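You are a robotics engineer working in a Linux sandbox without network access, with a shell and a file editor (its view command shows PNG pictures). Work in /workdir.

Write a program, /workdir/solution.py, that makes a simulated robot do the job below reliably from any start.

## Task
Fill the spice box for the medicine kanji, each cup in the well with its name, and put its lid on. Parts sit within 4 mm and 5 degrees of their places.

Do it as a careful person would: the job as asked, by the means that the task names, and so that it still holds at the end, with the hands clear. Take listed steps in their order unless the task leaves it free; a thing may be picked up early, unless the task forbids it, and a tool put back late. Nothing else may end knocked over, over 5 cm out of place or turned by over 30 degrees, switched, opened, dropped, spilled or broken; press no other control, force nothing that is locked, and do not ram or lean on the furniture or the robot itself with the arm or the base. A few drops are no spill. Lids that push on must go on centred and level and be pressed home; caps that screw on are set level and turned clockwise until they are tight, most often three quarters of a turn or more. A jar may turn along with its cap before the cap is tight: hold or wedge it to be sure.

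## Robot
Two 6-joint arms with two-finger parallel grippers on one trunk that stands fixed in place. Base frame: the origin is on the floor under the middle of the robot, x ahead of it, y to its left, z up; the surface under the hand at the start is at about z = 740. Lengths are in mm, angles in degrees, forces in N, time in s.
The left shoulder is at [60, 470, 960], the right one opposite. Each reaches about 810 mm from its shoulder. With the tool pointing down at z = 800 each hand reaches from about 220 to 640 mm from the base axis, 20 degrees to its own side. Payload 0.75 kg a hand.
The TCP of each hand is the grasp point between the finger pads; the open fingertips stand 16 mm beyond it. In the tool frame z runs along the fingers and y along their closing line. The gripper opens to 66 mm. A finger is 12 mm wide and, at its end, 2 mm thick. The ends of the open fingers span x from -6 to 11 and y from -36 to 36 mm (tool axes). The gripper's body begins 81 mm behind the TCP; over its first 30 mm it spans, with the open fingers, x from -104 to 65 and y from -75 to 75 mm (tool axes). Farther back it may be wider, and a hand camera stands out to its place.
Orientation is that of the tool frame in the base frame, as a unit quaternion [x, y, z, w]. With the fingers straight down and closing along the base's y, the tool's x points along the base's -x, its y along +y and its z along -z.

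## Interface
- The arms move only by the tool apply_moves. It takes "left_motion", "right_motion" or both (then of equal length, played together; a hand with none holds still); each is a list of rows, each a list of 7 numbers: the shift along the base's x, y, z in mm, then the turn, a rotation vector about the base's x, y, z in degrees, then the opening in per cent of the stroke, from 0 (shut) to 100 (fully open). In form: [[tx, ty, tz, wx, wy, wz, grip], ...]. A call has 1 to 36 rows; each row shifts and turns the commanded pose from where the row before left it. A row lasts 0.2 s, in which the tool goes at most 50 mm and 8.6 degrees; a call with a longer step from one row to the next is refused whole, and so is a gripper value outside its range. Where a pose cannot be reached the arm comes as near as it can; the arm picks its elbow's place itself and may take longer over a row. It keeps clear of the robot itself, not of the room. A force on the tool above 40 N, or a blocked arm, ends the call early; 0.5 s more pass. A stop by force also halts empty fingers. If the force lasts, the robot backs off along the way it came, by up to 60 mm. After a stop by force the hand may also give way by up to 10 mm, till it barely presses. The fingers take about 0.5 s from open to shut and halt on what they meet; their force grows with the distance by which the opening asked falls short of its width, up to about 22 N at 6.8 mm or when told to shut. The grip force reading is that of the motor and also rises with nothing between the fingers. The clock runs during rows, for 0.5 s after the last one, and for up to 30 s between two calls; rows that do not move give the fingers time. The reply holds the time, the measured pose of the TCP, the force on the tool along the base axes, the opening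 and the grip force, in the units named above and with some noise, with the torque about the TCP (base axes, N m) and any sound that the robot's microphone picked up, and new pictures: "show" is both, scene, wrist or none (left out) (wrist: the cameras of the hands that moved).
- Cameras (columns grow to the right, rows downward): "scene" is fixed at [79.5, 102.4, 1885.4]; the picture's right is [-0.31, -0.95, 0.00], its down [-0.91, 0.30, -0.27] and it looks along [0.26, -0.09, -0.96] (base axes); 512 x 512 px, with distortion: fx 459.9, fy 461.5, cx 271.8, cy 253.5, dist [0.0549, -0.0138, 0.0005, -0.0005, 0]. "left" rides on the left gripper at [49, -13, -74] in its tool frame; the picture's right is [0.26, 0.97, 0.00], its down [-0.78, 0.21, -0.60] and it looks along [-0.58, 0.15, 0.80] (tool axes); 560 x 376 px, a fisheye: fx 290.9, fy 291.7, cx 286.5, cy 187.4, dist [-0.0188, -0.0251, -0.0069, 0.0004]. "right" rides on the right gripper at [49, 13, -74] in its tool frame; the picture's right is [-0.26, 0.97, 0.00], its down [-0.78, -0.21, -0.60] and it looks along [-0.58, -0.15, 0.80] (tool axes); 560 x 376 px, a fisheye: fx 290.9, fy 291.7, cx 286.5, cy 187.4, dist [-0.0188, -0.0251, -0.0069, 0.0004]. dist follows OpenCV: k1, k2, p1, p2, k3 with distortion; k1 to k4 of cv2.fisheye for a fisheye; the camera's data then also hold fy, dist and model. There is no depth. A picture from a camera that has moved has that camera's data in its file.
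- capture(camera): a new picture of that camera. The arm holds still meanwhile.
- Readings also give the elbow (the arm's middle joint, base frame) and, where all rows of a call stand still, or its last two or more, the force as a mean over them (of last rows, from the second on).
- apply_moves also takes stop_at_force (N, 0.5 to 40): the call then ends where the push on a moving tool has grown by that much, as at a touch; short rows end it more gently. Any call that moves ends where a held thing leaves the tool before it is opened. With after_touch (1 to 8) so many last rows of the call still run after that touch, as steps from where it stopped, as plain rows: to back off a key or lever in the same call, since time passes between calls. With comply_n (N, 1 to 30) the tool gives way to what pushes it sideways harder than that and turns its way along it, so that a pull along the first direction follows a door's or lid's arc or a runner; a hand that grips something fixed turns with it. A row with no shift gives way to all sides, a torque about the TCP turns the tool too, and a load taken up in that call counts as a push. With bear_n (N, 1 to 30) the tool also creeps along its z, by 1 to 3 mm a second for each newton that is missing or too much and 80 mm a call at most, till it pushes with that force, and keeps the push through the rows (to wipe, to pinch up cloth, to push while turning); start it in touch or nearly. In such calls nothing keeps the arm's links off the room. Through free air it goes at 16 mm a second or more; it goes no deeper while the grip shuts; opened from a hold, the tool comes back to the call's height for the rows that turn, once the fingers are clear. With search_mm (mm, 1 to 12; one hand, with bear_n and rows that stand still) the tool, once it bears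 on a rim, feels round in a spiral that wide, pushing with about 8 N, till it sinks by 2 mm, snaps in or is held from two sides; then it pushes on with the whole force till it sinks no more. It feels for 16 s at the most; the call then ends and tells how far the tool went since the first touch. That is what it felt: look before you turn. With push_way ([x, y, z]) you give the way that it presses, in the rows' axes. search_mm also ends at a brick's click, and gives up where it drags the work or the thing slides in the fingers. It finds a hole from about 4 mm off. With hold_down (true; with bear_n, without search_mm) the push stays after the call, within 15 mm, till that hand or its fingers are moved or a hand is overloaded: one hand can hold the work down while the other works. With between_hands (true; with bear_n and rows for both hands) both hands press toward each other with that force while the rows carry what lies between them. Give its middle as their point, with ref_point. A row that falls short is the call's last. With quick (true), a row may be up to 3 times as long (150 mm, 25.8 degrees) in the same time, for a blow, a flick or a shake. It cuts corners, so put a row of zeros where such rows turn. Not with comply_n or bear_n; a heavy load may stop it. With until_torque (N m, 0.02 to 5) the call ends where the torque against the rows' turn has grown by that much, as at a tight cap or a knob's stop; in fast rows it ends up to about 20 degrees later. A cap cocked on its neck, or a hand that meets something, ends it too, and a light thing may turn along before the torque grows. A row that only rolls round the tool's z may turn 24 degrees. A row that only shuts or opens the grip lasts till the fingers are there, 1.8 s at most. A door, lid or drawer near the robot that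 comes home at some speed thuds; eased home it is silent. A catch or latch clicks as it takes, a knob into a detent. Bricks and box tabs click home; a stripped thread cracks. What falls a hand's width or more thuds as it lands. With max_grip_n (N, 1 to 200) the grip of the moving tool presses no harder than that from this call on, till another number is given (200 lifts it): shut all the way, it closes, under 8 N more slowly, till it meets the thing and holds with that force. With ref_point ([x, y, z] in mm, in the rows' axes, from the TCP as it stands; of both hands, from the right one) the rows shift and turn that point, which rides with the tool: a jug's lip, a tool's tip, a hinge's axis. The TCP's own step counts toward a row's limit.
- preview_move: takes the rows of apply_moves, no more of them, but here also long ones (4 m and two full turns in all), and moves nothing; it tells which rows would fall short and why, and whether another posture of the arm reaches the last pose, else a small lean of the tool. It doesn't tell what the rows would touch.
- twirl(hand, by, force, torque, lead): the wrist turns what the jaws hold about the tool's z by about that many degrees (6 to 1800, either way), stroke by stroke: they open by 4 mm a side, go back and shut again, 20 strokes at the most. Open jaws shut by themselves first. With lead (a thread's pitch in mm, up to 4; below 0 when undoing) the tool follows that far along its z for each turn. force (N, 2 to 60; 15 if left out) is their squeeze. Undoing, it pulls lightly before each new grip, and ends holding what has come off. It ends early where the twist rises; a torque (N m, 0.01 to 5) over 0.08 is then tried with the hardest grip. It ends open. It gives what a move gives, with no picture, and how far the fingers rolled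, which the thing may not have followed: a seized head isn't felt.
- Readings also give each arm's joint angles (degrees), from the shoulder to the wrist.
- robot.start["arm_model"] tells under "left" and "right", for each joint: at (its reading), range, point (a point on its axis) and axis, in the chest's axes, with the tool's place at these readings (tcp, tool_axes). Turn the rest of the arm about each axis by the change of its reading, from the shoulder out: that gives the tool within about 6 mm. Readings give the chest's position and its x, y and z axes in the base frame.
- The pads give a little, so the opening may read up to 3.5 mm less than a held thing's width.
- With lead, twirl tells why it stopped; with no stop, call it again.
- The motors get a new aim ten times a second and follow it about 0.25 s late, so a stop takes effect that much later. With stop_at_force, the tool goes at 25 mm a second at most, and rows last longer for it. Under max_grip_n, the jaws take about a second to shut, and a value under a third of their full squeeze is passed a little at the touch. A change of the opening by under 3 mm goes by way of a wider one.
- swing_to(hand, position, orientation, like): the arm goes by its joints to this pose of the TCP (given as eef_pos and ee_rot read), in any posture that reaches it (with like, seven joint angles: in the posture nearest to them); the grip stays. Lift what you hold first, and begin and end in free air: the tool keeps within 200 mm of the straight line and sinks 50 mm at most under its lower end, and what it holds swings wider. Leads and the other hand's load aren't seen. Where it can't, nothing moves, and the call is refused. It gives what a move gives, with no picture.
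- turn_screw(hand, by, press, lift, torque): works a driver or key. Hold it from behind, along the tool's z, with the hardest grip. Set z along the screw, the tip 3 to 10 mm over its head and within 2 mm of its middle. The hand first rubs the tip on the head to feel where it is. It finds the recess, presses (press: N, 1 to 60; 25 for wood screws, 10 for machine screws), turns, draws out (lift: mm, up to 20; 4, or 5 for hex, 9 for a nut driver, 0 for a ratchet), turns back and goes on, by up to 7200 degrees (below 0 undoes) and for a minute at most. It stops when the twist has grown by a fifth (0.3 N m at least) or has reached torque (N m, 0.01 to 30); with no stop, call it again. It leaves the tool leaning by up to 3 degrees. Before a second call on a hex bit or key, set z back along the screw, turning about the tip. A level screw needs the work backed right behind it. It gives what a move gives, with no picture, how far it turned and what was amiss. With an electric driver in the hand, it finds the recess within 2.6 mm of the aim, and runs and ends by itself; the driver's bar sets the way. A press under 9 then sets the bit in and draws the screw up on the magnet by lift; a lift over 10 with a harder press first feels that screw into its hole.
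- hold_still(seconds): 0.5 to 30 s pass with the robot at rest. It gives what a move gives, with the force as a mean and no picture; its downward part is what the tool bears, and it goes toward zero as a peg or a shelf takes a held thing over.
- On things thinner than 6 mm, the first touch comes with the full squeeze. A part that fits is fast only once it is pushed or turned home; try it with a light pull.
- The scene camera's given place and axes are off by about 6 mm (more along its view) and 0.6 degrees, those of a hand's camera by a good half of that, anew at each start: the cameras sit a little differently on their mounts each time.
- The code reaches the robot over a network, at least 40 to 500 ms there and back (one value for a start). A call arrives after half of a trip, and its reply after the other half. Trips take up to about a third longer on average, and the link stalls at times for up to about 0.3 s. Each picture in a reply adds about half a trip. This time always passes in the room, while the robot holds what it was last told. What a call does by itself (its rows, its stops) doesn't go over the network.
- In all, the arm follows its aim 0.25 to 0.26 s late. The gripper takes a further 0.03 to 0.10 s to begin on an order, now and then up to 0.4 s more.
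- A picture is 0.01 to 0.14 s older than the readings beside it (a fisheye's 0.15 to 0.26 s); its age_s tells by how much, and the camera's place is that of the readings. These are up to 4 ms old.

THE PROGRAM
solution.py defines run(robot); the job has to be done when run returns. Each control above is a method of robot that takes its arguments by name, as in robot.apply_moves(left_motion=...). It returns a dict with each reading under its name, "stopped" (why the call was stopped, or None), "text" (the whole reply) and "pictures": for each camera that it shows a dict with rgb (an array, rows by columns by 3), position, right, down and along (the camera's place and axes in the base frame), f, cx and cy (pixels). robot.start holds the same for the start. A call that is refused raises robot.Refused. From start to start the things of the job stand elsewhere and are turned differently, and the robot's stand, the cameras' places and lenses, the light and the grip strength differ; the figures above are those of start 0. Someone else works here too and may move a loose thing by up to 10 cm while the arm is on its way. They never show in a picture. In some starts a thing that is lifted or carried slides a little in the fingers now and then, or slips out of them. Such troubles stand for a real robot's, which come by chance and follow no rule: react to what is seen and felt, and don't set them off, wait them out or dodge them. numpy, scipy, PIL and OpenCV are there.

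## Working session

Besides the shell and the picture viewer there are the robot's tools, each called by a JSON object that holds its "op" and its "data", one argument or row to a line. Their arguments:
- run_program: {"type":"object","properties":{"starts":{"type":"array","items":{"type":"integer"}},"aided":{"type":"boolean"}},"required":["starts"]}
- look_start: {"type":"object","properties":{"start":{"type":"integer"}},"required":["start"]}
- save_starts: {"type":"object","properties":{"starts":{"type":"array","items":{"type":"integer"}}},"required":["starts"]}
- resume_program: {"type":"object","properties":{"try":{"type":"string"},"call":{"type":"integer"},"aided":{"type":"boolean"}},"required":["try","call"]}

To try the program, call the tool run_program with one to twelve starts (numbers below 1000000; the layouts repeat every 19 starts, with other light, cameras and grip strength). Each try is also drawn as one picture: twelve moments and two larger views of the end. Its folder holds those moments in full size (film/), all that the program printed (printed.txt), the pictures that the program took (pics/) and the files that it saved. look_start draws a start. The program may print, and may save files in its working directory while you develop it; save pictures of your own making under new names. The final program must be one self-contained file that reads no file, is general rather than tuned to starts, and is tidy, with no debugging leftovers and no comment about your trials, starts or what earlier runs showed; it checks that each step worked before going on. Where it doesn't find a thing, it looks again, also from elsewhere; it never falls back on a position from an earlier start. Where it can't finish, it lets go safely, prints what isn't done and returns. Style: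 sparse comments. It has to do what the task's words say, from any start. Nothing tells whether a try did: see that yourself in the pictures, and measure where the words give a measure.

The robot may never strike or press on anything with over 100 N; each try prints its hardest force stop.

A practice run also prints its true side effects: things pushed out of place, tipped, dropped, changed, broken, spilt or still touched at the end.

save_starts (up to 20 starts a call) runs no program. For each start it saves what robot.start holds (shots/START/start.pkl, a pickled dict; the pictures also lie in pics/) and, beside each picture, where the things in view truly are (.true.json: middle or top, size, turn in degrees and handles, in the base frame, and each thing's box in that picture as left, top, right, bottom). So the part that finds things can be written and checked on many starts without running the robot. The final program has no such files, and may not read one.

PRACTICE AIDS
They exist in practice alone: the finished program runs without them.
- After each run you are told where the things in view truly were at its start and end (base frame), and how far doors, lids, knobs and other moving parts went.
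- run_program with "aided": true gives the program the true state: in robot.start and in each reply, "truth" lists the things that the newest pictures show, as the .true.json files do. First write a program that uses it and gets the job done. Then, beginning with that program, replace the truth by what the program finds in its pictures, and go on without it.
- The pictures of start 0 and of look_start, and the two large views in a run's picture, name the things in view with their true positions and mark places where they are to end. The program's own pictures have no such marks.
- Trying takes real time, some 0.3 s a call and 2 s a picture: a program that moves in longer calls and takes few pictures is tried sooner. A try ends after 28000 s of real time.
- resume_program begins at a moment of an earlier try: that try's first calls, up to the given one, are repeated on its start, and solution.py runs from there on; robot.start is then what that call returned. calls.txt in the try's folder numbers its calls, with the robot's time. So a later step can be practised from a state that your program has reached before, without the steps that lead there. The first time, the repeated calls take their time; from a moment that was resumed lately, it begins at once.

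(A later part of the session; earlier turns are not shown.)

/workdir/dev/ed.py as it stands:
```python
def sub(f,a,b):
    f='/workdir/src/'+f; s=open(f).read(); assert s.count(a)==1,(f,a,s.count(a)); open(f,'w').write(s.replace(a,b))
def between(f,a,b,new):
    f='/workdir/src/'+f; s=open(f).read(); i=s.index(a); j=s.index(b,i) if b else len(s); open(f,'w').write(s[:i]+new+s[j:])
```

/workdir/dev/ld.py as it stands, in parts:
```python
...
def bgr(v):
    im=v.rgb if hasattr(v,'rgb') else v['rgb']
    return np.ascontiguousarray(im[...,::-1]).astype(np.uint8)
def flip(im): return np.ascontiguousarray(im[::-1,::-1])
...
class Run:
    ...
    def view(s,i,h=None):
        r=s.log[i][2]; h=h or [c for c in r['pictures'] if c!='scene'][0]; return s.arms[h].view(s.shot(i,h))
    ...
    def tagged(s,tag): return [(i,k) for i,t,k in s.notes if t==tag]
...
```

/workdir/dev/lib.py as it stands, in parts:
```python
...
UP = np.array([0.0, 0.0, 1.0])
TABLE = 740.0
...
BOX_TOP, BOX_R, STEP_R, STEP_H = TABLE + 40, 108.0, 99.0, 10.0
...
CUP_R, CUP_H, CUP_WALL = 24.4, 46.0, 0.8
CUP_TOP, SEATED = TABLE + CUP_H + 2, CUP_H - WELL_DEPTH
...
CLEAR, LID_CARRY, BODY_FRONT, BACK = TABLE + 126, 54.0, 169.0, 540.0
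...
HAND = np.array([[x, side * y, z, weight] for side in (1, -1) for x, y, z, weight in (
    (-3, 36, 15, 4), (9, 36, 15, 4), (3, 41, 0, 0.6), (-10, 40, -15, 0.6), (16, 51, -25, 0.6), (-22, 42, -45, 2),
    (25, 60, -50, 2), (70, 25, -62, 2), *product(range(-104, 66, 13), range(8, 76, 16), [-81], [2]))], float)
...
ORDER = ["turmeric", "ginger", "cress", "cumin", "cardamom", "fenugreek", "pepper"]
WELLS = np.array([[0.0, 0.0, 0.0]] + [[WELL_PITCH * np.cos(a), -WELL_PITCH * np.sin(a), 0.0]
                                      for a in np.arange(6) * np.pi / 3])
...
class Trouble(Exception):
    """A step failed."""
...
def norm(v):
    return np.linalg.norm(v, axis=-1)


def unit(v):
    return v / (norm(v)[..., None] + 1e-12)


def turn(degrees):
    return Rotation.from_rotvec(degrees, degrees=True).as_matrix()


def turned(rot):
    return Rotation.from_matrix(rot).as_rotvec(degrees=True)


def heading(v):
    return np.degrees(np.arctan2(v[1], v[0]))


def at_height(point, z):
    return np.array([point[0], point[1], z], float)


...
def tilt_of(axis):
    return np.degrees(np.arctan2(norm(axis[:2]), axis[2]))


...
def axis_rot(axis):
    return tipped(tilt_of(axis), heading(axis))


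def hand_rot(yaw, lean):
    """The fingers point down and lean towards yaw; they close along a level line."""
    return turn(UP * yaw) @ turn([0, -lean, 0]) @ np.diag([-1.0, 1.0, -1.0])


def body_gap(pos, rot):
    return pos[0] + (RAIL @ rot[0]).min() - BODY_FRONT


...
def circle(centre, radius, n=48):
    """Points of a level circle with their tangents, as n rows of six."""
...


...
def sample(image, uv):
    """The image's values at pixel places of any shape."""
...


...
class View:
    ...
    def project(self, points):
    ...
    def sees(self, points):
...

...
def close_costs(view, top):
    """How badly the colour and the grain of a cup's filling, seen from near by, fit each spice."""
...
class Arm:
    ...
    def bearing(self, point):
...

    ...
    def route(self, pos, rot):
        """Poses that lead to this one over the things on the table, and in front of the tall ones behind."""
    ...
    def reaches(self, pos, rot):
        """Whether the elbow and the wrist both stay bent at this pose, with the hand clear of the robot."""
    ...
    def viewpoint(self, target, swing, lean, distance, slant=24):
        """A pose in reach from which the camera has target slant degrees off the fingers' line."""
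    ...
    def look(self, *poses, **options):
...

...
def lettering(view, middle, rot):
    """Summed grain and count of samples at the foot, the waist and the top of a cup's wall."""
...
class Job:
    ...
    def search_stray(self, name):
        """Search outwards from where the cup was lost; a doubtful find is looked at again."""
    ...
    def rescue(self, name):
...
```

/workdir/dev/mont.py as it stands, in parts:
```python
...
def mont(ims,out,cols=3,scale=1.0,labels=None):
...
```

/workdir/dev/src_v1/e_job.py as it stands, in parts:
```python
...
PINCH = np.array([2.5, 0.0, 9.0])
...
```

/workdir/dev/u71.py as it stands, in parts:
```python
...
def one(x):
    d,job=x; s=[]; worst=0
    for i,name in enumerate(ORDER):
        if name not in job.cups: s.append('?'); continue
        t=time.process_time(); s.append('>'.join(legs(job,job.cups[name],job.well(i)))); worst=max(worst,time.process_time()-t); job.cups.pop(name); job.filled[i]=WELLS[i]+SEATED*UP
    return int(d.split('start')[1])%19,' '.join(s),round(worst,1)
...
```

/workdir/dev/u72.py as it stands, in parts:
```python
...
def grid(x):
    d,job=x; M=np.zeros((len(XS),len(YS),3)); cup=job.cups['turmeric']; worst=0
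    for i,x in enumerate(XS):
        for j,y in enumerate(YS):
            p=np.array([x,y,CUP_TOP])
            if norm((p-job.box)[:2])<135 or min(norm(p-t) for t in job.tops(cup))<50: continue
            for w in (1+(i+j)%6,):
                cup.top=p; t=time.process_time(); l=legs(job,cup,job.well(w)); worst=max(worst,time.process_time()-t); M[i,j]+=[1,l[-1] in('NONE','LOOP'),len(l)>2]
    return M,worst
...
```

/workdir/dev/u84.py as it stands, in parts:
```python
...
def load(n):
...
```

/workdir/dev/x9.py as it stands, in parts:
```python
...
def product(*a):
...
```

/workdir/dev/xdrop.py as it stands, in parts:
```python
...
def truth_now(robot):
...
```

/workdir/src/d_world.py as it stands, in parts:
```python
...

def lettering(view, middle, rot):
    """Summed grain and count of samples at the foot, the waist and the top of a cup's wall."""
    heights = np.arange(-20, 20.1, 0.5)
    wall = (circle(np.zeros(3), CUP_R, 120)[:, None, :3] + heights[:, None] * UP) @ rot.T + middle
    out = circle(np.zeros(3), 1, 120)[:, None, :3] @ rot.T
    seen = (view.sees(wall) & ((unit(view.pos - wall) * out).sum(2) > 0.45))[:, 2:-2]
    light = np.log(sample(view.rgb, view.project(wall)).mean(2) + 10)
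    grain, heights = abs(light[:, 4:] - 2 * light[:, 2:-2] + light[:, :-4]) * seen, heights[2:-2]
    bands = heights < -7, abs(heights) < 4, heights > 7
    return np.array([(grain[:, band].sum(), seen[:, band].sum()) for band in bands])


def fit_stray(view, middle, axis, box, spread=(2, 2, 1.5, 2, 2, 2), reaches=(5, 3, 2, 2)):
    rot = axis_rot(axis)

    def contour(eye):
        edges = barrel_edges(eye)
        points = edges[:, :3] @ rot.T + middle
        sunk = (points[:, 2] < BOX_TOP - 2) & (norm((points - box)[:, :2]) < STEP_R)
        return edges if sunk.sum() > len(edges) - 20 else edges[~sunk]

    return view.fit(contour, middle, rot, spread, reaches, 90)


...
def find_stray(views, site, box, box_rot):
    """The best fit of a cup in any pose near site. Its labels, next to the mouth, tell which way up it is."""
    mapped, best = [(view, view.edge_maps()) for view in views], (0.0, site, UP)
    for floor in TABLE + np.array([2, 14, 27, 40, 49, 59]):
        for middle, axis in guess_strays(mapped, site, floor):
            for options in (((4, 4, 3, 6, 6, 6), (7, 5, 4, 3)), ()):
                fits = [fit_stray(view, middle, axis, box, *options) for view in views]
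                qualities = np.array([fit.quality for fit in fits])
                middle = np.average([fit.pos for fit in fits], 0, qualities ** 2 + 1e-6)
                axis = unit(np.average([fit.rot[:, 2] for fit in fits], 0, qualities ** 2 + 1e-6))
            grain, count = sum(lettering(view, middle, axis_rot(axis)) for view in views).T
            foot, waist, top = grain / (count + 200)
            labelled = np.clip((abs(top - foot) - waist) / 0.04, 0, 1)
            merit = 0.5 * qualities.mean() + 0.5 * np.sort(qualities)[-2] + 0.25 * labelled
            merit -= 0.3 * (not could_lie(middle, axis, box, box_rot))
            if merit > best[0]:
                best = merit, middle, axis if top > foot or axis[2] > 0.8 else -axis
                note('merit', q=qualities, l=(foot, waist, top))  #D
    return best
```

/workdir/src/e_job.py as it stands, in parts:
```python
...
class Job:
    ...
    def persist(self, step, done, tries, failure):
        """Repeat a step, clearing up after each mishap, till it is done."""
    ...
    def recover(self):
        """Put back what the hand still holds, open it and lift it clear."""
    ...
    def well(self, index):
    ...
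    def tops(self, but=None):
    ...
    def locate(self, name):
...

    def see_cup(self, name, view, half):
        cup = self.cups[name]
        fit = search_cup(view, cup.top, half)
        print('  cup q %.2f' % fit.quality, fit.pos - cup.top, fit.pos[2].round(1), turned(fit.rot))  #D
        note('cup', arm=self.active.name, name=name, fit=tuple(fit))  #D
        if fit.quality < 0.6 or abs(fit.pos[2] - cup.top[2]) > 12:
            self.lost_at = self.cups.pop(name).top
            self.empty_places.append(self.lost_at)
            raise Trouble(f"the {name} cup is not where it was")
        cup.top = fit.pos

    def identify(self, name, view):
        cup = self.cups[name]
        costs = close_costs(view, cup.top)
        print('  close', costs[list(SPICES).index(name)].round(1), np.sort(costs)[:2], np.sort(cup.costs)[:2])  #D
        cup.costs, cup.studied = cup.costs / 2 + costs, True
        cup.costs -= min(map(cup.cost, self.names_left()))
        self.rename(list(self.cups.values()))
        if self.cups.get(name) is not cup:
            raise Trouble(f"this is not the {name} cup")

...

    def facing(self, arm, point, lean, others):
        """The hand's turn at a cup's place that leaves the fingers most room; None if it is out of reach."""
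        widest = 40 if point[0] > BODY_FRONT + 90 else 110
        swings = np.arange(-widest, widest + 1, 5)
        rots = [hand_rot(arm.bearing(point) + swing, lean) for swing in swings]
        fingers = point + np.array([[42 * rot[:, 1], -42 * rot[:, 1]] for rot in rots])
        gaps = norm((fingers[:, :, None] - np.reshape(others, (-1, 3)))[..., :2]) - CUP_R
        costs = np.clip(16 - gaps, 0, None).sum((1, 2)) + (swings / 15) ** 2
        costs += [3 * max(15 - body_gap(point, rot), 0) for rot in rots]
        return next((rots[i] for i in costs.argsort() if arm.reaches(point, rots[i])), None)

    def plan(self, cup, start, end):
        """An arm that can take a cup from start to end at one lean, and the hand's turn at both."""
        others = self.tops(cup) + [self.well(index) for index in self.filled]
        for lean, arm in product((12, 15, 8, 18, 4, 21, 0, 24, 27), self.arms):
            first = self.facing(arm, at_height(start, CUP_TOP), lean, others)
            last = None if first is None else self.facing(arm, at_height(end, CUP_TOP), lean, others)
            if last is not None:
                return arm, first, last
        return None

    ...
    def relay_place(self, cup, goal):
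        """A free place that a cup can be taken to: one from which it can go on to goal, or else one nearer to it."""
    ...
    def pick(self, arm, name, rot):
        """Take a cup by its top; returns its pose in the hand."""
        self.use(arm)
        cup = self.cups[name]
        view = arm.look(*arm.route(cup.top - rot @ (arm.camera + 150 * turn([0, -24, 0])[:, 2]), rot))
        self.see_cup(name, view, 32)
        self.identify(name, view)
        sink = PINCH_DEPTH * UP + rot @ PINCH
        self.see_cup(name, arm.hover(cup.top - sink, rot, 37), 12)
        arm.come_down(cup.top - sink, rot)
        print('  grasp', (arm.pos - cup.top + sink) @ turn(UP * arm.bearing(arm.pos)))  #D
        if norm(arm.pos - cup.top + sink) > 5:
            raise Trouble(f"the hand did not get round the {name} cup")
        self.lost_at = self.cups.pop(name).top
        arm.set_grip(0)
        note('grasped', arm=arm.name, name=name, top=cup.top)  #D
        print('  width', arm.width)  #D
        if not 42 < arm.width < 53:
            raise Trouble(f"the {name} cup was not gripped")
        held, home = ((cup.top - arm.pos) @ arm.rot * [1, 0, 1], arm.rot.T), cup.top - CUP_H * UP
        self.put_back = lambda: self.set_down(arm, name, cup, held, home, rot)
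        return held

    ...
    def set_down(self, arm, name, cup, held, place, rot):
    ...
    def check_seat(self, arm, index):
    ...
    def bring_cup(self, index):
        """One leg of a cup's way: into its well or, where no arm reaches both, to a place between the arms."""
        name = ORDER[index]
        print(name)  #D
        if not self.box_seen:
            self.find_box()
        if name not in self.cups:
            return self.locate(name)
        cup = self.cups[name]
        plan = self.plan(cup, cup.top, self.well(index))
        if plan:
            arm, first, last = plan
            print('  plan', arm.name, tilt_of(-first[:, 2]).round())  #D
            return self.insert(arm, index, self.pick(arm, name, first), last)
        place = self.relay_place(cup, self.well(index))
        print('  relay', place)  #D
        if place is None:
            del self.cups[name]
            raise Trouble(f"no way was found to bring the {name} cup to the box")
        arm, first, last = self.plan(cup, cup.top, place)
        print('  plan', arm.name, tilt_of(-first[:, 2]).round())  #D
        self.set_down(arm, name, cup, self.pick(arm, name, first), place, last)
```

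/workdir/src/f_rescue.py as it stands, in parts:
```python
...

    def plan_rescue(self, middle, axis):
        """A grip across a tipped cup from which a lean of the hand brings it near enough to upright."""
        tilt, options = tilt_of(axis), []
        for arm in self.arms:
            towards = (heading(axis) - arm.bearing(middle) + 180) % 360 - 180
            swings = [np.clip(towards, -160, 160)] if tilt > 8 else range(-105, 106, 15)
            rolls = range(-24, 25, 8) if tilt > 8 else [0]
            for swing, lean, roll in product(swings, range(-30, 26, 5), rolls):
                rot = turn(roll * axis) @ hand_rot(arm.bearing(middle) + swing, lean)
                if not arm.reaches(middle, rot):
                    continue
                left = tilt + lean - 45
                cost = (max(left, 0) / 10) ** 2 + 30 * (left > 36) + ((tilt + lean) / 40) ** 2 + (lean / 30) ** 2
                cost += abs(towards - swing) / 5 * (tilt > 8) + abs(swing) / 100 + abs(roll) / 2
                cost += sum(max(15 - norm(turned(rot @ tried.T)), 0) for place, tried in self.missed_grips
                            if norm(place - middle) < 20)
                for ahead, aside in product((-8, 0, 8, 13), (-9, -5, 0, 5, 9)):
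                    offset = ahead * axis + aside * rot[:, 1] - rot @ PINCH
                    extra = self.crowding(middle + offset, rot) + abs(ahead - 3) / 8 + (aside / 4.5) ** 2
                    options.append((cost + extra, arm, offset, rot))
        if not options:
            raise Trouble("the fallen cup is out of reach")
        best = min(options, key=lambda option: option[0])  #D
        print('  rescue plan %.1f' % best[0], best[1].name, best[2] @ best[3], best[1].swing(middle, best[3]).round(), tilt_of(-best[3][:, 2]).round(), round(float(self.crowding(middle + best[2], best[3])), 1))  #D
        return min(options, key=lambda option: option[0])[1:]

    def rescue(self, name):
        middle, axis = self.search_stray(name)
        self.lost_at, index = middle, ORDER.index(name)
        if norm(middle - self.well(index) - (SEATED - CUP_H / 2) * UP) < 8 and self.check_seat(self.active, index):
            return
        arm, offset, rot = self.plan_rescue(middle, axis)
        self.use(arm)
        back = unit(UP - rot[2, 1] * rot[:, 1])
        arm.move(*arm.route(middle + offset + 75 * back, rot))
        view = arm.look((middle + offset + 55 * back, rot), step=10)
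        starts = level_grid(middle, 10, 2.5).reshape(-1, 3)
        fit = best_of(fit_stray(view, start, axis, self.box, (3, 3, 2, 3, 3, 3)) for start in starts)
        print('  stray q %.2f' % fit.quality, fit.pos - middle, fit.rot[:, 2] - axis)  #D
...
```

{"op": "run_program", "data": {
  "starts": [122,114,15],
  "aided": true
}}

```text
start 122: the program ran to its end; ended at 817 s after 417 calls; force stops 0; side effects: none; picture: runs/047_start122/film.png
truly, at the start (base frame, mm): spice box middle [431.0, -176.0, 760.0], turned 92.0 degrees; turmeric cup middle [397.0, 42.0, 767.0], turned -93.0 degrees; cumin cup middle [292.0, 212.0, 767.0], turned -9.0 degrees; cress cup middle [605.0, 151.0, 763.0], turned -67.0 degrees; ginger cup middle [298.0, 43.0, 767.0], turned 40.0 degrees; pepper cup middle [419.0, 296.0, 763.0], turned 160.0 degrees; fenugreek cup middle [486.0, 128.0, 767.0], turned -115.0 degrees; cardamom cup middle [363.0, 212.0, 767.0], turned -102.0 degrees; spice box lid middle [458.0, -516.0, 775.0], turned -108.0 degrees; mustard cup middle [312.0, 127.0, 767.0], turned -93.0 degrees; chilli cup middle [397.0, 127.0, 767.0], turned -100.0 degrees; cream tray middle [397.0, 127.0, 745.0], turned -90.0 degrees; leaflet middle [677.0, -139.0, 873.0], turned -93.0 degrees; small cooker lid middle [782.0, -533.0, 765.0], turned -90.0 degrees
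truly, at the end (base frame, mm): spice box middle [431.0, -180.0, 760.0], turned 93.0 degrees; turmeric cup middle [430.0, -179.0, 776.0], turned -113.0 degrees; cumin cup middle [428.0, -112.0, 776.0], turned -163.0 degrees; cress cup middle [369.0, -150.0, 776.0], turned -157.0 degrees; ginger cup middle [373.0, -217.0, 776.0], turned 16.0 degrees; pepper cup middle [434.0, -247.0, 776.0], turned 111.0 degrees; fenugreek cup middle [492.0, -209.0, 776.0], turned -167.0 degrees; cardamom cup middle [487.0, -142.0, 776.0], turned -149.0 degrees; spice box lid middle [458.0, -516.0, 775.0], turned -108.0 degrees; leaflet middle [677.0, -139.0, 873.0], turned -93.0 degrees; mustard cup middle [312.0, 127.0, 767.0], turned -93.0 degrees; chilli cup middle [397.0, 128.0, 767.0], turned -100.0 degrees; cream tray middle [397.0, 127.0, 745.0], turned -90.0 degrees
done

start 114: the program ran to its end; ended at 1269 s after 532 calls; force stops 0; side effects: none; picture: runs/047_start114/film.png
truly, at the start (base frame, mm): spice box middle [368.0, -186.0, 760.0], turned -19.0 degrees; turmeric cup middle [397.0, 65.0, 767.0], turned -93.0 degrees; cumin cup middle [312.0, 235.0, 767.0], turned -100.0 degrees; cress cup middle [604.0, 178.0, 763.0], turned -104.0 degrees; ginger cup middle [439.0, 364.0, 763.0], turned -151.0 degrees; pepper cup middle [287.0, 365.0, 763.0], turned 148.0 degrees; fenugreek cup middle [496.0, 104.0, 767.0], turned 29.0 degrees; cardamom cup middle [645.0, 273.0, 763.0], turned 6.0 degrees; spice box lid middle [441.0, -502.0, 775.0], turned -70.0 degrees; mustard cup middle [312.0, 150.0, 767.0], turned -93.0 degrees; chilli cup middle [397.0, 150.0, 767.0], turned -100.0 degrees; cream tray middle [397.0, 150.0, 745.0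], turned -90.0 degrees; leaflet middle [678.0, -128.0, 873.0], turned -89.0 degrees; paste cup middle [697.0, 165.0, 776.0], turned -90.0 degrees
truly, at the end (base frame, mm): spice box middle [368.0, -186.0, 760.0], turned -19.0 degrees; turmeric cup middle [369.0, -187.0, 776.0], turned -108.0 degrees; cumin cup middle [432.0, -208.0, 776.0], turned 105.0 degrees; cress cup middle [420.0, -141.0, 776.0], turned -150.0 degrees; ginger cup middle [355.0, -119.0, 776.0], turned 167.0 degrees; pepper cup middle [287.0, 365.0, 763.0], turned 148.0 degrees; fenugreek cup middle [496.0, 104.0, 767.0], turned 29.0 degrees; cardamom cup middle [341.0, 71.0, 767.0], turned 68.0 degrees; spice box lid middle [441.0, -502.0, 775.0], turned -70.0 degrees; chilli cup middle [412.0, 172.0, 767.0], turned -105.0 degrees; cream tray middle [397.0, 150.0, 745.0], turned -90.0 degrees; mustard cup middle [312.0, 150.0, 767.0], turned -93.0 degrees; paste cup middle [697.0, 165.0, 776.0], turned -90.0 degrees; leaflet middle [678.0, -128.0, 873.0], turned -89.0 degrees; small cooker middle [782.0, 275.0, 794.0], turned -90.0 degrees
Traceback (most recent call last):
  File "solution.py", line 1631, in run
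    try: _run(_REC)
         ~~~~^^^^^^
  File "solution.py", line 1609, in run
    job.persist(lambda: job.bring_cup(index), lambda: index in job.filled, 16, f"the {name} cup is not in its well")
    ~~~~~~~~~~~^^^^^^^^^^^^^^^^^^^^^^^^^^^^^^^^^^^^^^^^^^^^^^^^^^^^^^^^^^^^^^^^^^^^^^^^^^^^^^^^^^^^^^^^^^^^^^^^^^^^^
  File "solution.py", line 907, in persist
    raise GiveUp(failure)
<run_path>.GiveUp: the cardamom cup is not in its well
<run_path>.GiveUp: the cardamom cup is not in its well

start 15: the program ran to its end; ended at 943 s after 520 calls; force stops 0; side effects: none; picture: runs/047_start15/film.png
truly, at the start (base frame, mm): spice box middle [415.0, -138.0, 760.0], turned 10.0 degrees; turmeric cup middle [467.0, 81.0, 767.0], turned 179.0 degrees; cumin cup middle [362.0, 235.0, 767.0], turned -100.0 degrees; cress cup middle [610.0, 218.0, 763.0], turned -61.0 degrees; ginger cup middle [362.0, 65.0, 767.0], turned -86.0 degrees; pepper cup middle [400.0, 391.0, 763.0], turned 93.0 degrees; fenugreek cup middle [541.0, 128.0, 767.0], turned 136.0 degrees; cardamom cup middle [563.0, 379.0, 763.0], turned -33.0 degrees; spice box lid middle [449.0, -409.0, 775.0], turned 84.0 degrees; mustard cup middle [362.0, 150.0, 767.0], turned -93.0 degrees; chilli cup middle [447.0, 150.0, 767.0], turned -100.0 degrees; cream tray middle [447.0, 150.0, 745.0], turned -90.0 degrees; leaflet middle [719.0, -119.0, 873.0], turned -86.0 degrees
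truly, at the end (base frame, mm): spice box middle [414.0, -137.0, 760.0], turned 11.0 degrees; turmeric cup middle [414.0, -138.0, 776.0], turned -167.0 degrees; cumin cup middle [480.0, -125.0, 776.0], turned -129.0 degrees; cress cup middle [436.0, -73.0, 776.0], turned -86.0 degrees; ginger cup middle [369.0, -86.0, 776.0], turned -70.0 degrees; pepper cup middle [376.0, -11.0, 763.0], turned 46.0 degrees; fenugreek cup middle [391.0, -201.0, 776.0], turned -113.0 degrees; cardamom cup middle [459.0, -189.0, 776.0], turned -80.0 degrees; spice box lid middle [449.0, -409.0, 775.0], turned 84.0 degrees; mustard cup middle [362.0, 150.0, 767.0], turned -93.0 degrees; chilli cup middle [447.0, 150.0, 767.0], turned -100.0 degrees; cream tray middle [447.0, 150.0, 745.0], turned -90.0 degrees; leaflet middle [719.0, -119.0, 873.0], turned -86.0 degrees; paste cup middle [747.0, 165.0, 776.0], turned -90.0 degrees
Traceback (most recent call last):
  File "solution.py", line 1631, in run
    try: _run(_REC)
         ~~~~^^^^^^
  File "solution.py", line 1609, in run
    job.persist(lambda: job.bring_cup(index), lambda: index in job.filled, 16, f"the {name} cup is not in its well")
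    ~~~~~~~~~~~^^^^^^^^^^^^^^^^^^^^^^^^^^^^^^^^^^^^^^^^^^^^^^^^^^^^^^^^^^^^^^^^^^^^^^^^^^^^^^^^^^^^^^^^^^^^^^^^^^^^^
  File "solution.py", line 907, in persist
    raise GiveUp(failure)
<run_path>.GiveUp: the pepper cup is not in its well
<run_path>.GiveUp: the pepper cup is not in its well
```

```bash
cd /workdir; grep -h DROP runs/047_start122/out.txt; echo; awk '/DROP cardamom/{f=1} f' runs/047_start114/out.txt | cut -c1-190 | head -34; echo ======; awk '/DROP pepper/{f=1} f' runs/047_start15/out.txt | cut -c1-190 | head -30
```

```text
DROP cress box ([432.0, -37.0, 765.0], 90, -95.0)
DROP cumin box ([410.0, 5.0, 772.0], 16, -44.0)
DROP cardamom box ([377.0, -55.0, 763.0], 0, -105.0)
DROP fenugreek box ([392.0, -47.0, 763.0], 0, -134.0)
DROP pepper box ([414.0, 30.0, 767.0], 0, 134.0)

DROP cardamom box ([306.0, 50.0, 767.0], 180, 62.0)
dropped
cardamom
cups {'fenugreek': ([497.0, 109.0], 0.84, 1), 'pepper': ([285.0, 366.0], 0.85, 0), 'chilli': ([398.0, 153.0], 0.94, 1), 'mustard': ([312.0, 151.0], 0.74, 1)} 5
cups {'fenugreek': ([497.0, 109.0], 0.79, 1), 'pepper': ([285.0, 366.0], 0.85, 0), 'chilli': ([398.0, 153.0], 0.93, 1), 'mustard': ([312.0, 151.0], 0.73, 1)} 5
  stray [ 287. -117.] 0.46 [ 325.4 -173.9  814.5] 46 -178
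  stray [ 275. -125.] 0.44 [ 308.8 -224.4  798.8] 44 114
  stray [ 425. -125.] 0.46 [ 494.4 -180.3  773.6] 69 2
  stray [275.  25.] 0.90 [307.7  54.9 763.4] 2 92
  stray [307.7  54.9] 0.98 [307.3  50.6 762.6] 2 -116
  rescue plan 0.4 left [-2.5 -0.  -9. ] 0.0 0.0 0.0
  stray q 0.78 [ 2.  -0.9 -3.8] [0. 0. 0.]
  again [-0.7  2.7 -1.9]
  stray grasp [-1.6  1.1 -1.9] [-2.4, 4.3, 1.5]
  stray width 48.0
  stand up [343.  75. 744.] 1.0 0.0 0.0 0.0
  stood [ 0.7 -2.4 -1.9] [-1.9, 1.2, 0.8]
cardamom
  plan right 12.0
  cup q 0.75 [ 0.3  3.3 -5.9] 784.1 [-0.2  0.2 -0. ]
  close 43.2 [ 2.1 17. ] [0. 0.]
this is not the cardamom cup
cardamom
cups {'fenugreek': ([497.0, 109.0], 0.84, 1), 'pepper': ([285.0, 366.0], 0.86, 0), 'chilli': ([343.0, 74.0], 0.49, 0), 'mustard': ([313.0, 151.0], 0.75, 1)} 5
cups {'fenugreek': ([497.0, 109.0], 0.8, 1), 'pepper': ([285.0, 366.0], 0.86, 0), 'chilli': ([343.0, 74.0], 0.46, 0), 'mustard': ([313.0, 151.0], 0.74, 1)} 5
  stray [307.3  50.6] 0.82 [398.8 152.9 763.2] 1 42
  stray [398.8 152.9] 1.10 [398.3 152.5 763. ] 1 64
  rescue plan 0.4 left [-2.5 -0.  -9. ] 0.0 0.0 0.0
  stray q 0.90 [-0.4  0.2  1. ] [ 0.  0. -0.]
  stray grasp [-0.3 -0.9  0.1] [-0.7, 1.2, 2.0]
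  stray width 48.0
  stand up [388. 186. 744.] -0.0 0.0 0.0 0.0
  stood [-0.9 -1.3 -2.7] [-4.2, 2.8, 4.9]
cardamom
======
DROP pepper box ([376.0, -11.0, 763.0], 0, 46.0)
dropped
pepper
cups {'pepper': ([379.0, -11.0], 0.7, 0), 'chilli': ([450.0, 148.0], 0.91, 1), 'mustard': ([365.0, 149.0], 0.87, 1)} 3
pepper
  plan right 12.0
  cup q 0.88 [ 1.  -1.1 -4.6] 783.4 [ 0.1 -0.2 -0. ]
  close 3.9 [ 3.9 28.3] [ 0.4 32.4]
  cup q 0.91 [-0.3 -0.3  0. ] 783.4 [ 0.3 -0.2  0. ]
  met [ 3.6  2.4 10.8] [0.4, -0.2, 16.5]
  grasp [ 4.  -1.6 10.8]
the hand did not get round the pepper cup
pepper
  plan right 12.0
  cup q 0.88 [ 0.2  0.1 -0. ] 783.3 [ 0.2 -0.1 -0. ]
  close 4.9 [ 4.9 24.9] [ 0.  40.4]
  cup q 0.87 [-0.2 -0.3  0.3] 783.7 [ 0.2 -0.3  0. ]
  met [ 3.6  2.7 10.6] [0.8, -0.1, 13.1]
  grasp [ 4.3 -1.4 10.6]
the hand did not get round the pepper cup
pepper
  plan right 12.0
  cup q 0.92 [ 0.5  0.1 -0.6] 783.0 [ 0.1 -0.2  0. ]
  close 4.7 [ 4.7 25.8] [ 0.  40.2]
  cup q 0.92 [-0.6 -0.2  0.5] 783.5 [ 0.2 -0.2 -0. ]
  met [ 3.   3.1 10.7] [2.3, 1.6, 9.6]
  grasp [ 4.3 -0.7 10.7]
the hand did not get round the pepper cup
pepper
  plan right 12.0
```

```bash
cd /workdir; cat > dev/u87.py <<'E'
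from ld import *
R=Run('runs/047_start114'); S=R.tagged('stray'); near=R.tagged('near'); ims=[]
n=[k for k,(i,x) in enumerate(S) if norm(x['found'][1][:2]-[307,51])<8]
for k in n[:2]:
    i,x=S[k]; V=[R.view(j,kk['arm']) for j,kk in near if j<=i][-3:]; m,mid,ax=x['found']
    L=[lettering(v,mid,axis_rot(ax)) for v in V]; g,c=sum(L).T; print(m,g/(c+200),c)
    for v in V:
        u=v.project(mid).astype(int); ims.append(flip(cv2.resize(cv2.getRectSubPix(bgr(v),(130,130),tuple(map(float,u))),None,fx=2,fy=2)))
i,k=[(i,k) for i,k in R.tagged('cup') if i>S[n[1]][0]][0]; v=R.view(i,k['arm']); u=v.project(k['fit'][0]-10*UP)
ims.append(flip(cv2.resize(cv2.getRectSubPix(bgr(v),(160,160),tuple(map(float,u))),(260,260))))
i,k=[(i,k) for i,k in R.tagged('cup') if i<S[n[0]][0] and k['name']=='cardamom'][-2]; v=R.view(i,k['arm']); u=v.project(k['fit'][0]-10*UP)
ims.append(flip(cv2.resize(cv2.getRectSubPix(bgr(v),(160,160),tuple(map(float,u))),(260,260))))
mont(ims,'v/a.png',4)
E
python3 dev/u87.py
```

```text
0.9042468950835233 [0.07 0.01 0.01] [1174.  782. 1338.]
0.9787096774939334 [0.07 0.01 0.01] [ 733.  572. 1053.]
```

View /workdir/v/a.png

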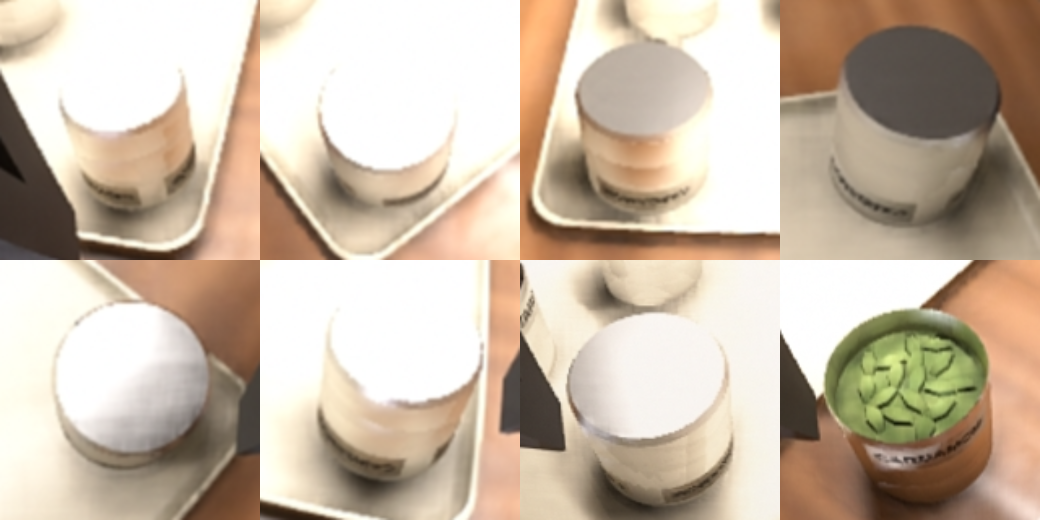

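```bash
cd /workdir; cat > dev/u88.py <<'E'
from ld import *
import glob,gc
A=[];B=[]
for d in sorted(glob.glob('runs/*/log.pkl'),reverse=True)[:70]:
    d=d[:-8]
    try: R=Run(d)
    except Exception as e: continue
    if len(R.cal)<2: continue
    for i,k in R.tagged('cup'):
        pos,rot,q,_=k['fit']
        if q<0.6: continue
        v=R.view(i,k['arm'])
        if norm(v.pos-pos)<130: continue
        g,c=lettering(v,pos-CUP_H/2*UP,np.eye(3)).T; A.append((d,i,*(g/(c+200)),*c))
    near=R.tagged('near')
    for i,x in R.tagged('stray'):
        m,mid,ax=x['found']
        if m>0.8 and ax[2]>0.8:
            V=[R.view(j,kk['arm']) for j,kk in near if j<=i][-3:]; g,c=sum(lettering(v,mid,axis_rot(ax)) for v in V).T; B.append((d,i,*(g/(c+200)),round(m,2),mid.round().tolist(),round(tilt_of(ax))))
    del R; gc.collect()
pickle.dump((A,B),open('dev/u88.pkl','wb'))
print(len(A),len(B))
for x in sorted(A,key=lambda x:x[4]-x[2])[:14]: print(x[0][5:],x[1],np.round(np.array(x[2:5])*100,1),x[5:])
print('pct',np.percentile([x[2]-x[4] for x in A],[50,90,99])*100)
for x in sorted(B,key=lambda x:x[4]-x[2])[:10]: print(x[0][5:],x[1],np.round(np.array(x[2:5])*100,1),x[5:])
E
time python3 dev/u88.py
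```

```text
607 30
047_start15 54 [0. 0. 0.] (np.float64(0.0), np.float64(0.0), np.float64(0.0))
047_start15 100 [0. 0. 0.] (np.float64(0.0), np.float64(0.0), np.float64(0.0))
047_start15 432 [0. 0. 0.] (np.float64(0.0), np.float64(0.0), np.float64(0.0))
047_start15 440 [0. 0. 0.] (np.float64(0.0), np.float64(0.0), np.float64(0.0))
047_start15 447 [0. 0. 0.] (np.float64(0.0), np.float64(0.0), np.float64(0.0))
047_start15 454 [0. 0. 0.] (np.float64(0.0), np.float64(0.0), np.float64(0.0))
047_start15 462 [0. 0. 0.] (np.float64(0.0), np.float64(0.0), np.float64(0.0))
047_start15 470 [0. 0. 0.] (np.float64(0.0), np.float64(0.0), np.float64(0.0))
047_start15 478 [0. 0. 0.] (np.float64(0.0), np.float64(0.0), np.float64(0.0))
047_start15 485 [0. 0. 0.] (np.float64(0.0), np.float64(0.0), np.float64(0.0))
047_start15 492 [0. 0. 0.] (np.float64(0.0), np.float64(0.0), np.float64(0.0))
047_start15 499 [0. 0. 0.] (np.float64(0.0), np.float64(0.0), np.float64(0.0))
047_start15 507 [0. 0. 0.] (np.float64(0.0), np.float64(0.0), np.float64(0.0))
047_start15 514 [0. 0. 0.] (np.float64(0.0), np.float64(0.0), np.float64(0.0))
pct [-2.41  0.    0.  ]
047_start114 268 [7.  0.9 0.7] (np.float64(0.98), [307.0, 51.0, 763.0], 2)
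047_start114 264 [7.  0.6 0.9] (np.float64(0.9), [308.0, 55.0, 763.0], 2)
034_start63 302 [0.5 0.4 2.6] (np.float64(0.8), [224.0, -46.0, 761.0], 0)
034_start63 242 [0.4 0.3 2.5] (np.float64(0.83), [223.0, -45.0, 760.0], 1)
034_start63 332 [0.4 0.5 2.6] (np.float64(0.81), [224.0, -45.0, 761.0], 0)
034_start63 362 [0.4 0.4 2.6] (np.float64(0.83), [224.0, -45.0, 761.0], 1)
047_start15 254 [0.9 0.4 4. ] (np.float64(1.07), [367.0, -4.0, 767.0], 19)
047_start15 354 [0.7 0.4 4. ] (np.float64(0.98), [387.0, 2.0, 769.0], 30)
047_start114 306 [1.1 0.2 4.5] (np.float64(0.82), [399.0, 153.0, 763.0], 1)
034_start63 335 [0.5 0.3 4.4] (np.float64(0.91), [224.0, -45.0, 760.0], 2)
real	0m58.969s
user	0m42.843s
sys	0m4.474s
```

```bash
cd /workdir; cat > dev/u89.py <<'E'
from ld import *
import glob,gc
def let(view, middle, rot, th):
    heights = np.arange(-20, 20.1, 0.5)
    wall = (circle(np.zeros(3), CUP_R, 120)[:, None, :3] + heights[:, None] * UP) @ rot.T + middle
    out = circle(np.zeros(3), 1, 120)[:, None, :3] @ rot.T
    seen = (view.sees(wall) & ((unit(view.pos - wall) * out).sum(2) > th))[:, 2:-2]
    light = np.log(sample(view.rgb, view.project(wall)).mean(2) + 10)
    grain, heights = abs(light[:, 4:] - 2 * light[:, 2:-2] + light[:, :-4]) * seen, heights[2:-2]
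    bands = heights < -7, abs(heights) < 4, heights > 7
    return np.array([(grain[:, band].sum(), seen[:, band].sum()) for band in bands])
A=[]
for d in sorted(glob.glob('runs/*/log.pkl'),reverse=True)[:70]:
    d=d[:-8]
    try: R=Run(d)
    except Exception as e: continue
    if len(R.cal)<2: continue
    for i,k in R.tagged('cup'):
        pos,rot,q,_=k['fit']
        if q<0.6: continue
        v=R.view(i,k['arm'])
        if norm(v.pos-pos)<130: continue
        r=[]
        for th in(0.2,0.3):
            g,c=let(v,pos-CUP_H/2*UP,np.eye(3),th).T; r.append((g/(c+200),c))
        A.append((d,i,r,k['name']))
    del R; gc.collect()
for t in(0,1):
    for x in sorted(A,key=lambda x:x[2][t][0][2]-x[2][t][0][0])[:7]: print(x[0][5:],x[1],x[3],np.round(x[2][t][0]*100,1),x[2][t][1])
    print('pct',np.percentile([x[2][t][0][0]-x[2][t][0][2] for x in A],[10,50,90,99])*100,'count',np.percentile([x[2][t][1][0] for x in A],[1,10,50]))
E
time python3 dev/u89.py
```

```text
047_start114 284 cardamom [4.5 0.5 0.9] [804. 518. 862.]
034_start66 122 cress [0.4 0.4 1.2] [775. 509. 835.]
018_start29 192 pepper [0.7 0.3 1.5] [472. 335. 587.]
022_start23 50 ginger [0.9 0.2 1.8] [568. 380. 657.]
030_start954 40 ginger [0.8 0.3 1.8] [610. 407. 692.]
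031_start59 165 pepper [0.4 0.3 1.5] [692. 457. 757.]
026_start52 42 ginger [0.5 0.3 1.7] [724. 465. 792.]
pct [-8.38 -4.14 -2.31 -1.19] count [539.42 707.8  796.  ]
047_start114 284 cardamom [4.4 0.5 1. ] [560. 387. 670.]
024_start48 184 pepper [0. 0. 0.] [0. 0. 0.]
024_start42 40 ginger [0. 0. 0.] [0. 0. 0.]
023_start42 40 ginger [0. 0. 0.] [0. 0. 0.]
018_start29 192 pepper [0.  0.  0.1] [0. 0. 4.]
034_start66 122 cress [0.3 0.3 0.5] [507. 357. 627.]
030_start905 41 ginger [0.  0.  0.3] [  0.   0. 150.]
pct [-8.92 -4.18 -2.2  -0.37] count [  0.  370.6 547. ]
real	0m36.874s
user	0m29.329s
sys	0m6.486s
```

```bash
cd /workdir; cat > dev/e1.py <<'E'
from ed import *
between('d_world.py','def lettering(','def fit_stray(','''def lettering(views, middle, rot, facing=0.45):
    """The grain at the foot, the waist and the top of a cup's wall, where it faces the cameras."""
    heights, out = np.arange(-20, 20.1, 0.5), circle(np.zeros(3), 1, 120)[:, None, :3] @ rot.T
    wall, heights = middle + CUP_R * out + heights[:, None] * rot[:, 2], heights[2:-2]
    bands, grain, count = np.array([heights < -7, abs(heights) < 4, heights > 7]), 0.0, 200.0
    for view in views:
        seen = (view.sees(wall) & ((unit(view.pos - wall) * out).sum(2) > facing))[:, 2:-2]
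        light = np.log(sample(view.rgb, view.project(wall)).mean(2) + 10)
        grain += bands @ (abs(light[:, 4:] - 2 * light[:, 2:-2] + light[:, :-4]) * seen).sum(0)
        count += bands @ seen.sum(0)
    return grain / count


''')
sub('d_world.py','''            grain, count = sum(lettering(view, middle, axis_rot(axis)) for view in views).T
            foot, waist, top = grain / (count + 200)
''','''            foot, waist, top = lettering(views, middle, axis_rot(axis))
''')
sub('d_world.py','axis if top > foot or axis[2] > 0.8 else -axis','axis if top > foot - 0.015 * (axis[2] > 0.8) else -axis')
sub('e_job.py','''    def see_cup(self, name, view, half):
''','''    def lose(self, name):
        self.lost_at = self.cups.pop(name).top
        self.empty_places.append(self.lost_at)

    def see_cup(self, name, view, half):
''')
sub('e_job.py','''            self.lost_at = self.cups.pop(name).top
            self.empty_places.append(self.lost_at)
            raise Trouble(f"the {name} cup is not where it was")''','''            self.lose(name)
            raise Trouble(f"the {name} cup is not where it was")''')
sub('e_job.py','''        costs = close_costs(view, cup.top)
''','''        foot, _, top = lettering([view], cup.top - CUP_H / 2 * UP, np.eye(3), 0.2)
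        if foot > top + 0.005:
            self.lose(name)
            raise Trouble(f"the {name} cup is upside down")
        costs = close_costs(view, cup.top)
''')
between('e_job.py','    def facing(','    def plan(','''    def misgiving(self, point, rot):
        """How near a grip comes to those that have failed at this place."""
        return sum(max(20 - norm(turned(rot @ tried.T)), 0) for place, tried in self.missed_grips
                   if norm((place - point)[:2]) < 20)

    def facing(self, arm, point, lean, others):
        """The hand's turn at a cup's place that leaves the fingers most room; None if it is out of reach."""
        by_box = BOX_R < norm((point - self.box)[:2]) < BOX_R + 55
        widest = 110 if by_box or point[0] < BODY_FRONT + 90 else 40
        swings = np.arange(-widest, widest + 1, 5)
        rots = [hand_rot(arm.bearing(point) + swing, lean) for swing in swings]
        fingers = point + np.array([[42 * rot[:, 1], -42 * rot[:, 1]] for rot in rots])
        gaps = norm((fingers[:, :, None] - np.reshape(others, (-1, 3)))[..., :2]) - CUP_R
        costs = np.clip(16 - gaps, 0, None).sum((1, 2)) + (swings / 15) ** 2
        costs += 3 * by_box * np.clip(BOX_R + 10 - norm((fingers - self.box)[..., :2]), 0, None).sum(1)
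        costs += [3 * max(15 - body_gap(point, rot), 0) + self.misgiving(point, rot) for rot in rots]
        return next((rots[i] for i in costs.argsort() if arm.reaches(point, rots[i])), None)

''')
sub('e_job.py','''            raise Trouble(f"the hand did not get round the {name} cup")''','''            self.missed_grips.append((cup.top, rot))
            raise Trouble(f"the hand did not get round the {name} cup")''')
between('f_rescue.py','    def plan_rescue(','                for ahead, aside in','''    def plan_rescue(self, middle, axis):
        """A grip across a tipped cup from which a lean of the hand stands it up, or lays it down if upside down."""
        tilt, options = tilt_of(axis), []
        askew, due = 8 < tilt < 172, tilt - 90 * (tilt > 130)
        for arm in self.arms:
            towards = (heading(axis) - arm.bearing(middle) + 180) % 360 - 180
            swings = [np.clip(towards, -160, 160)] if askew else range(-105, 106, 15)
            rolls = range(-24, 25, 8) if askew else [0]
            for swing, lean, roll in product(swings, range(-30, 26, 5), rolls):
                rot = turn(roll * axis) @ hand_rot(arm.bearing(middle) + swing, lean)
                if not arm.reaches(middle, rot):
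                    continue
                left = due + lean - 45
                cost = (max(left, 0) / 10) ** 2 + 30 * (left > 36) + ((due + lean) / 40) ** 2 + (lean / 30) ** 2
                cost += abs(towards - swing) / 5 * askew + abs(swing) / 100 + abs(roll) / 2
                cost += self.misgiving(middle, rot)
''')
sub('f_rescue.py','''        if norm(middle - self.well(index) - (SEATED - CUP_H / 2) * UP) < 8 and self.check_seat(self.active, index):
''','''        in_well = axis[2] > 0 and norm(middle - self.well(index) - (SEATED - CUP_H / 2) * UP) < 8
        if in_well and self.check_seat(self.active, index):
''')
E
python3 dev/e1.py; bash dev/mk.sh; sed -i 's/d,job=x; s=\[\]/d,job=x; job.missed_grips=[]; s=[]/' dev/u71.py; sed -i 's/d,job=x; M=/d,job=x; job.missed_grips=[]; M=/' dev/u72.py; python3 dev/u71.py | cut -c1-130 | grep -E "^(0|7|8|13|15) |NONE|LOOP"
cat > dev/u90.py <<'E'
from u71 import *
jobs={int(d.split('start')[1])%19:(d,j) for d,j in pickle.load(open('dev/jobs.pkl','rb'))}
for L in(15,0,17,12):
    job=jobs[L][1]; job.missed_grips=[]; job.filled={i:WELLS[i]+SEATED*UP for i in range(6)}; cup=job.cups['pepper']; job.cups={'pepper':cup}; s=[]
    for way in range(0,360,20):
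        cup.top=at_height(job.box+turn(UP*way)[:,0]*132.5,CUP_TOP); p=job.plan(cup,cup.top,job.well(6))
        if not p:
            place=job.relay_place(cup,job.well(6)); p=place is not None and job.plan(cup,cup.top,place)
        if not p: s.append('--'); continue
        arm,rot,_=p; tips=HAND[[0,1,len(HAND)//2,len(HAND)//2+1],:3]@rot.T+cup.top-16*UP-rot@PINCH
        s.append('%s%d:%d'%(arm.name[0],arm.swing(cup.top,rot),norm((tips-job.box)[:,:2]).min()-BOX_R))
    print(L,*s)
E
python3 dev/u90.py
```

```text
0 r18 l12(400,-21)>r12 l12(400,-21)>r12 l12(400,-21)>r12 l12(400,-21)>r12 l12(400,-21)>r12 l4(400,-21)>r12 0.2
7 l12(343,-57)>r12 r12 l8(406,42)>r12 l12(406,42)>r12 l12(406,42)>r12 r24 l12(406,42)>r12 0.2
8 r12 r12 l12(364,54)>r12 l12(364,54)>r12 l12(364,54)>r12 l12(364,54)>r12 l12(364,54)>r12 0.1
13 r15 r12 l12(352,72)>r12 l12(352,72)>r12 l12(352,72)>r12 l18 l8(352,72)>r12 0.1
15 l12(448,66)>r24 r12 l24 l12(379,69)>r12 l12(379,69)>r12 l12(379,69)>r12 l12(379,69)>r12 0.1
15 r-5:6 r0:13 r0:23 r0:15 r5:8 r20:8 r35:6 r55:7 r-50:5 r-30:6 r-5:6 r0:20 r0:8 r20:4 r45:5 r-60:7 r-40:6 r-25:8
0 r-5:6 r0:13 r0:23 r0:16 r0:6 r20:8 r35:7 r50:6 r74:9 r95:7 r110:1 r50:-7 r45:10 r30:9 r45:4 r-54:5 r-40:7 r-20:6
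17 -- -- l15:-8 l-55:5 l-35:6 l-10:5 l0:13 l0:15 l10:6 l30:4 l55:6 l-25:-5 r35:9 r30:15 r35:4 r55:3 r-45:7 --
12 l15:8 l15:-2 l50:6 l-55:5 l-35:6 l-10:6 l0:15 l0:13 l15:7 l35:5 l55:4 l-50:8 l-30:7 l-15:10 r30:5 r50:4 r-55:9 r-35:8
```

```bash
cd /workdir; cat > dev/e1.py <<'E'
from ed import *
sub('e_job.py','''        costs += 3 * by_box * np.clip(BOX_R + 10 - norm((fingers - self.box)[..., :2]), 0, None).sum(1)
''','''        onto_box = by_box * np.clip(BOX_R + 10 - norm((fingers - self.box)[..., :2]).min(1), 0, None)
        costs += 3 * onto_box
''')
sub('e_job.py','if arm.reaches(point, rots[i])), None)','if onto_box[i] < 6 and arm.reaches(point, rots[i])), None)')
sub('e_job.py','''            del self.cups[name]
            raise Trouble(f"no way''','''            self.lose(name)
            raise Trouble(f"no way''')
E
python3 dev/e1.py; bash dev/mk.sh; python3 dev/u90.py; python3 dev/u71.py | cut -c1-130 | grep -E "NONE|LOOP"
cat > dev/x15.py <<'E'

_Job = Job
def stage(robot, job, name, kind, rng):
    """Dev only: put a cup upside down, or against the box, with the program's own moves."""
    if name not in job.cups: job.locate(name)
    cup = job.cups[name]
    if kind == 'bybox':
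        for _ in range(50):
            place = at_height(job.box + turn(UP * rng.uniform(70, 170))[:, 0] * 137, TABLE)
            job.box[0] += 1000; plan = job.plan(cup, cup.top, place); job.box[0] -= 1000
            if plan and all(norm((t - place)[:2]) > 70 for t in job.tops(cup)): break
        arm, first, last = plan
        job.set_down(arm, name, cup, job.pick(arm, name, first), place + 14 * UP, last)
    else:
        arm = job.left
        for due in (0, 1):
            if due:
                middle, axis = job.search_stray(name); axis = -axis
            else:
                job.see_cup(name, arm.look(*arm.route(*arm.viewpoint(cup.top, 0, 10, 160))), 30)
                middle, axis = job.cups.pop(name).top - CUP_H / 2 * UP, -UP
            job.search_stray = lambda name: (middle, axis)
            job.rescue(name); del job.search_stray
            job.lost_at = job.cups.pop(name).top
    robot.hold_still(seconds=1)
    t = truth_now(robot).get(name + ' cup'); print('DROP', name, kind, t and (t['centre'], t['tilt'], t['yaw']))
    job.cups.pop(name, None)

def run(robot):
    np.set_printoptions(precision=1, suppress=True, linewidth=200)
    job = Job(robot); rng = np.random.default_rng(int(abs(robot.start['left_eef_pos'][0]) * 10))
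    job.persist(job.set_up, lambda: job.box_seen, 4, "x")
    for index, name in enumerate(ORDER):
        if name in STAGE:
            try: stage(robot, job, name, STAGE[name], rng)
            except Trouble as e: print('DROP failed', e); job.recover()
        job.persist(lambda: job.bring_cup(index), lambda: index in job.filled, 6, f"the {name} cup is not in its well")
    print('done\n')
STAGE = dict(ginger='flip', cumin='bybox', cardamom='flip', fenugreek='bybox', pepper='bybox')
E
bash dev/mk.sh dev/xdrop.py dev/x15.py
```

```text
15 r-5:6 r0:13 r0:23 r0:15 r5:8 r20:8 r35:6 r55:7 r-50:5 r-30:6 r-5:6 r0:20 r0:8 r20:4 r45:5 r-60:7 r-40:6 r-25:8
0 r-5:6 r0:13 r0:23 r0:16 r0:6 r20:8 r35:7 r50:6 r74:9 r95:7 r-15:12 r0:20 r45:10 r30:9 r45:4 r-54:5 r-40:7 r-20:6
17 -- -- l40:3 l-55:5 l-35:6 l-10:5 l0:13 l0:15 l10:6 l30:4 l55:6 l-45:5 r35:9 r30:15 r35:4 r55:3 r-45:7 --
12 l15:8 l30:6 l50:6 l-55:5 l-35:6 l-10:6 l0:15 l0:13 l15:7 l35:5 l55:4 l-50:8 l-30:7 l-15:10 r30:5 r50:4 r-55:9 r-35:8
```

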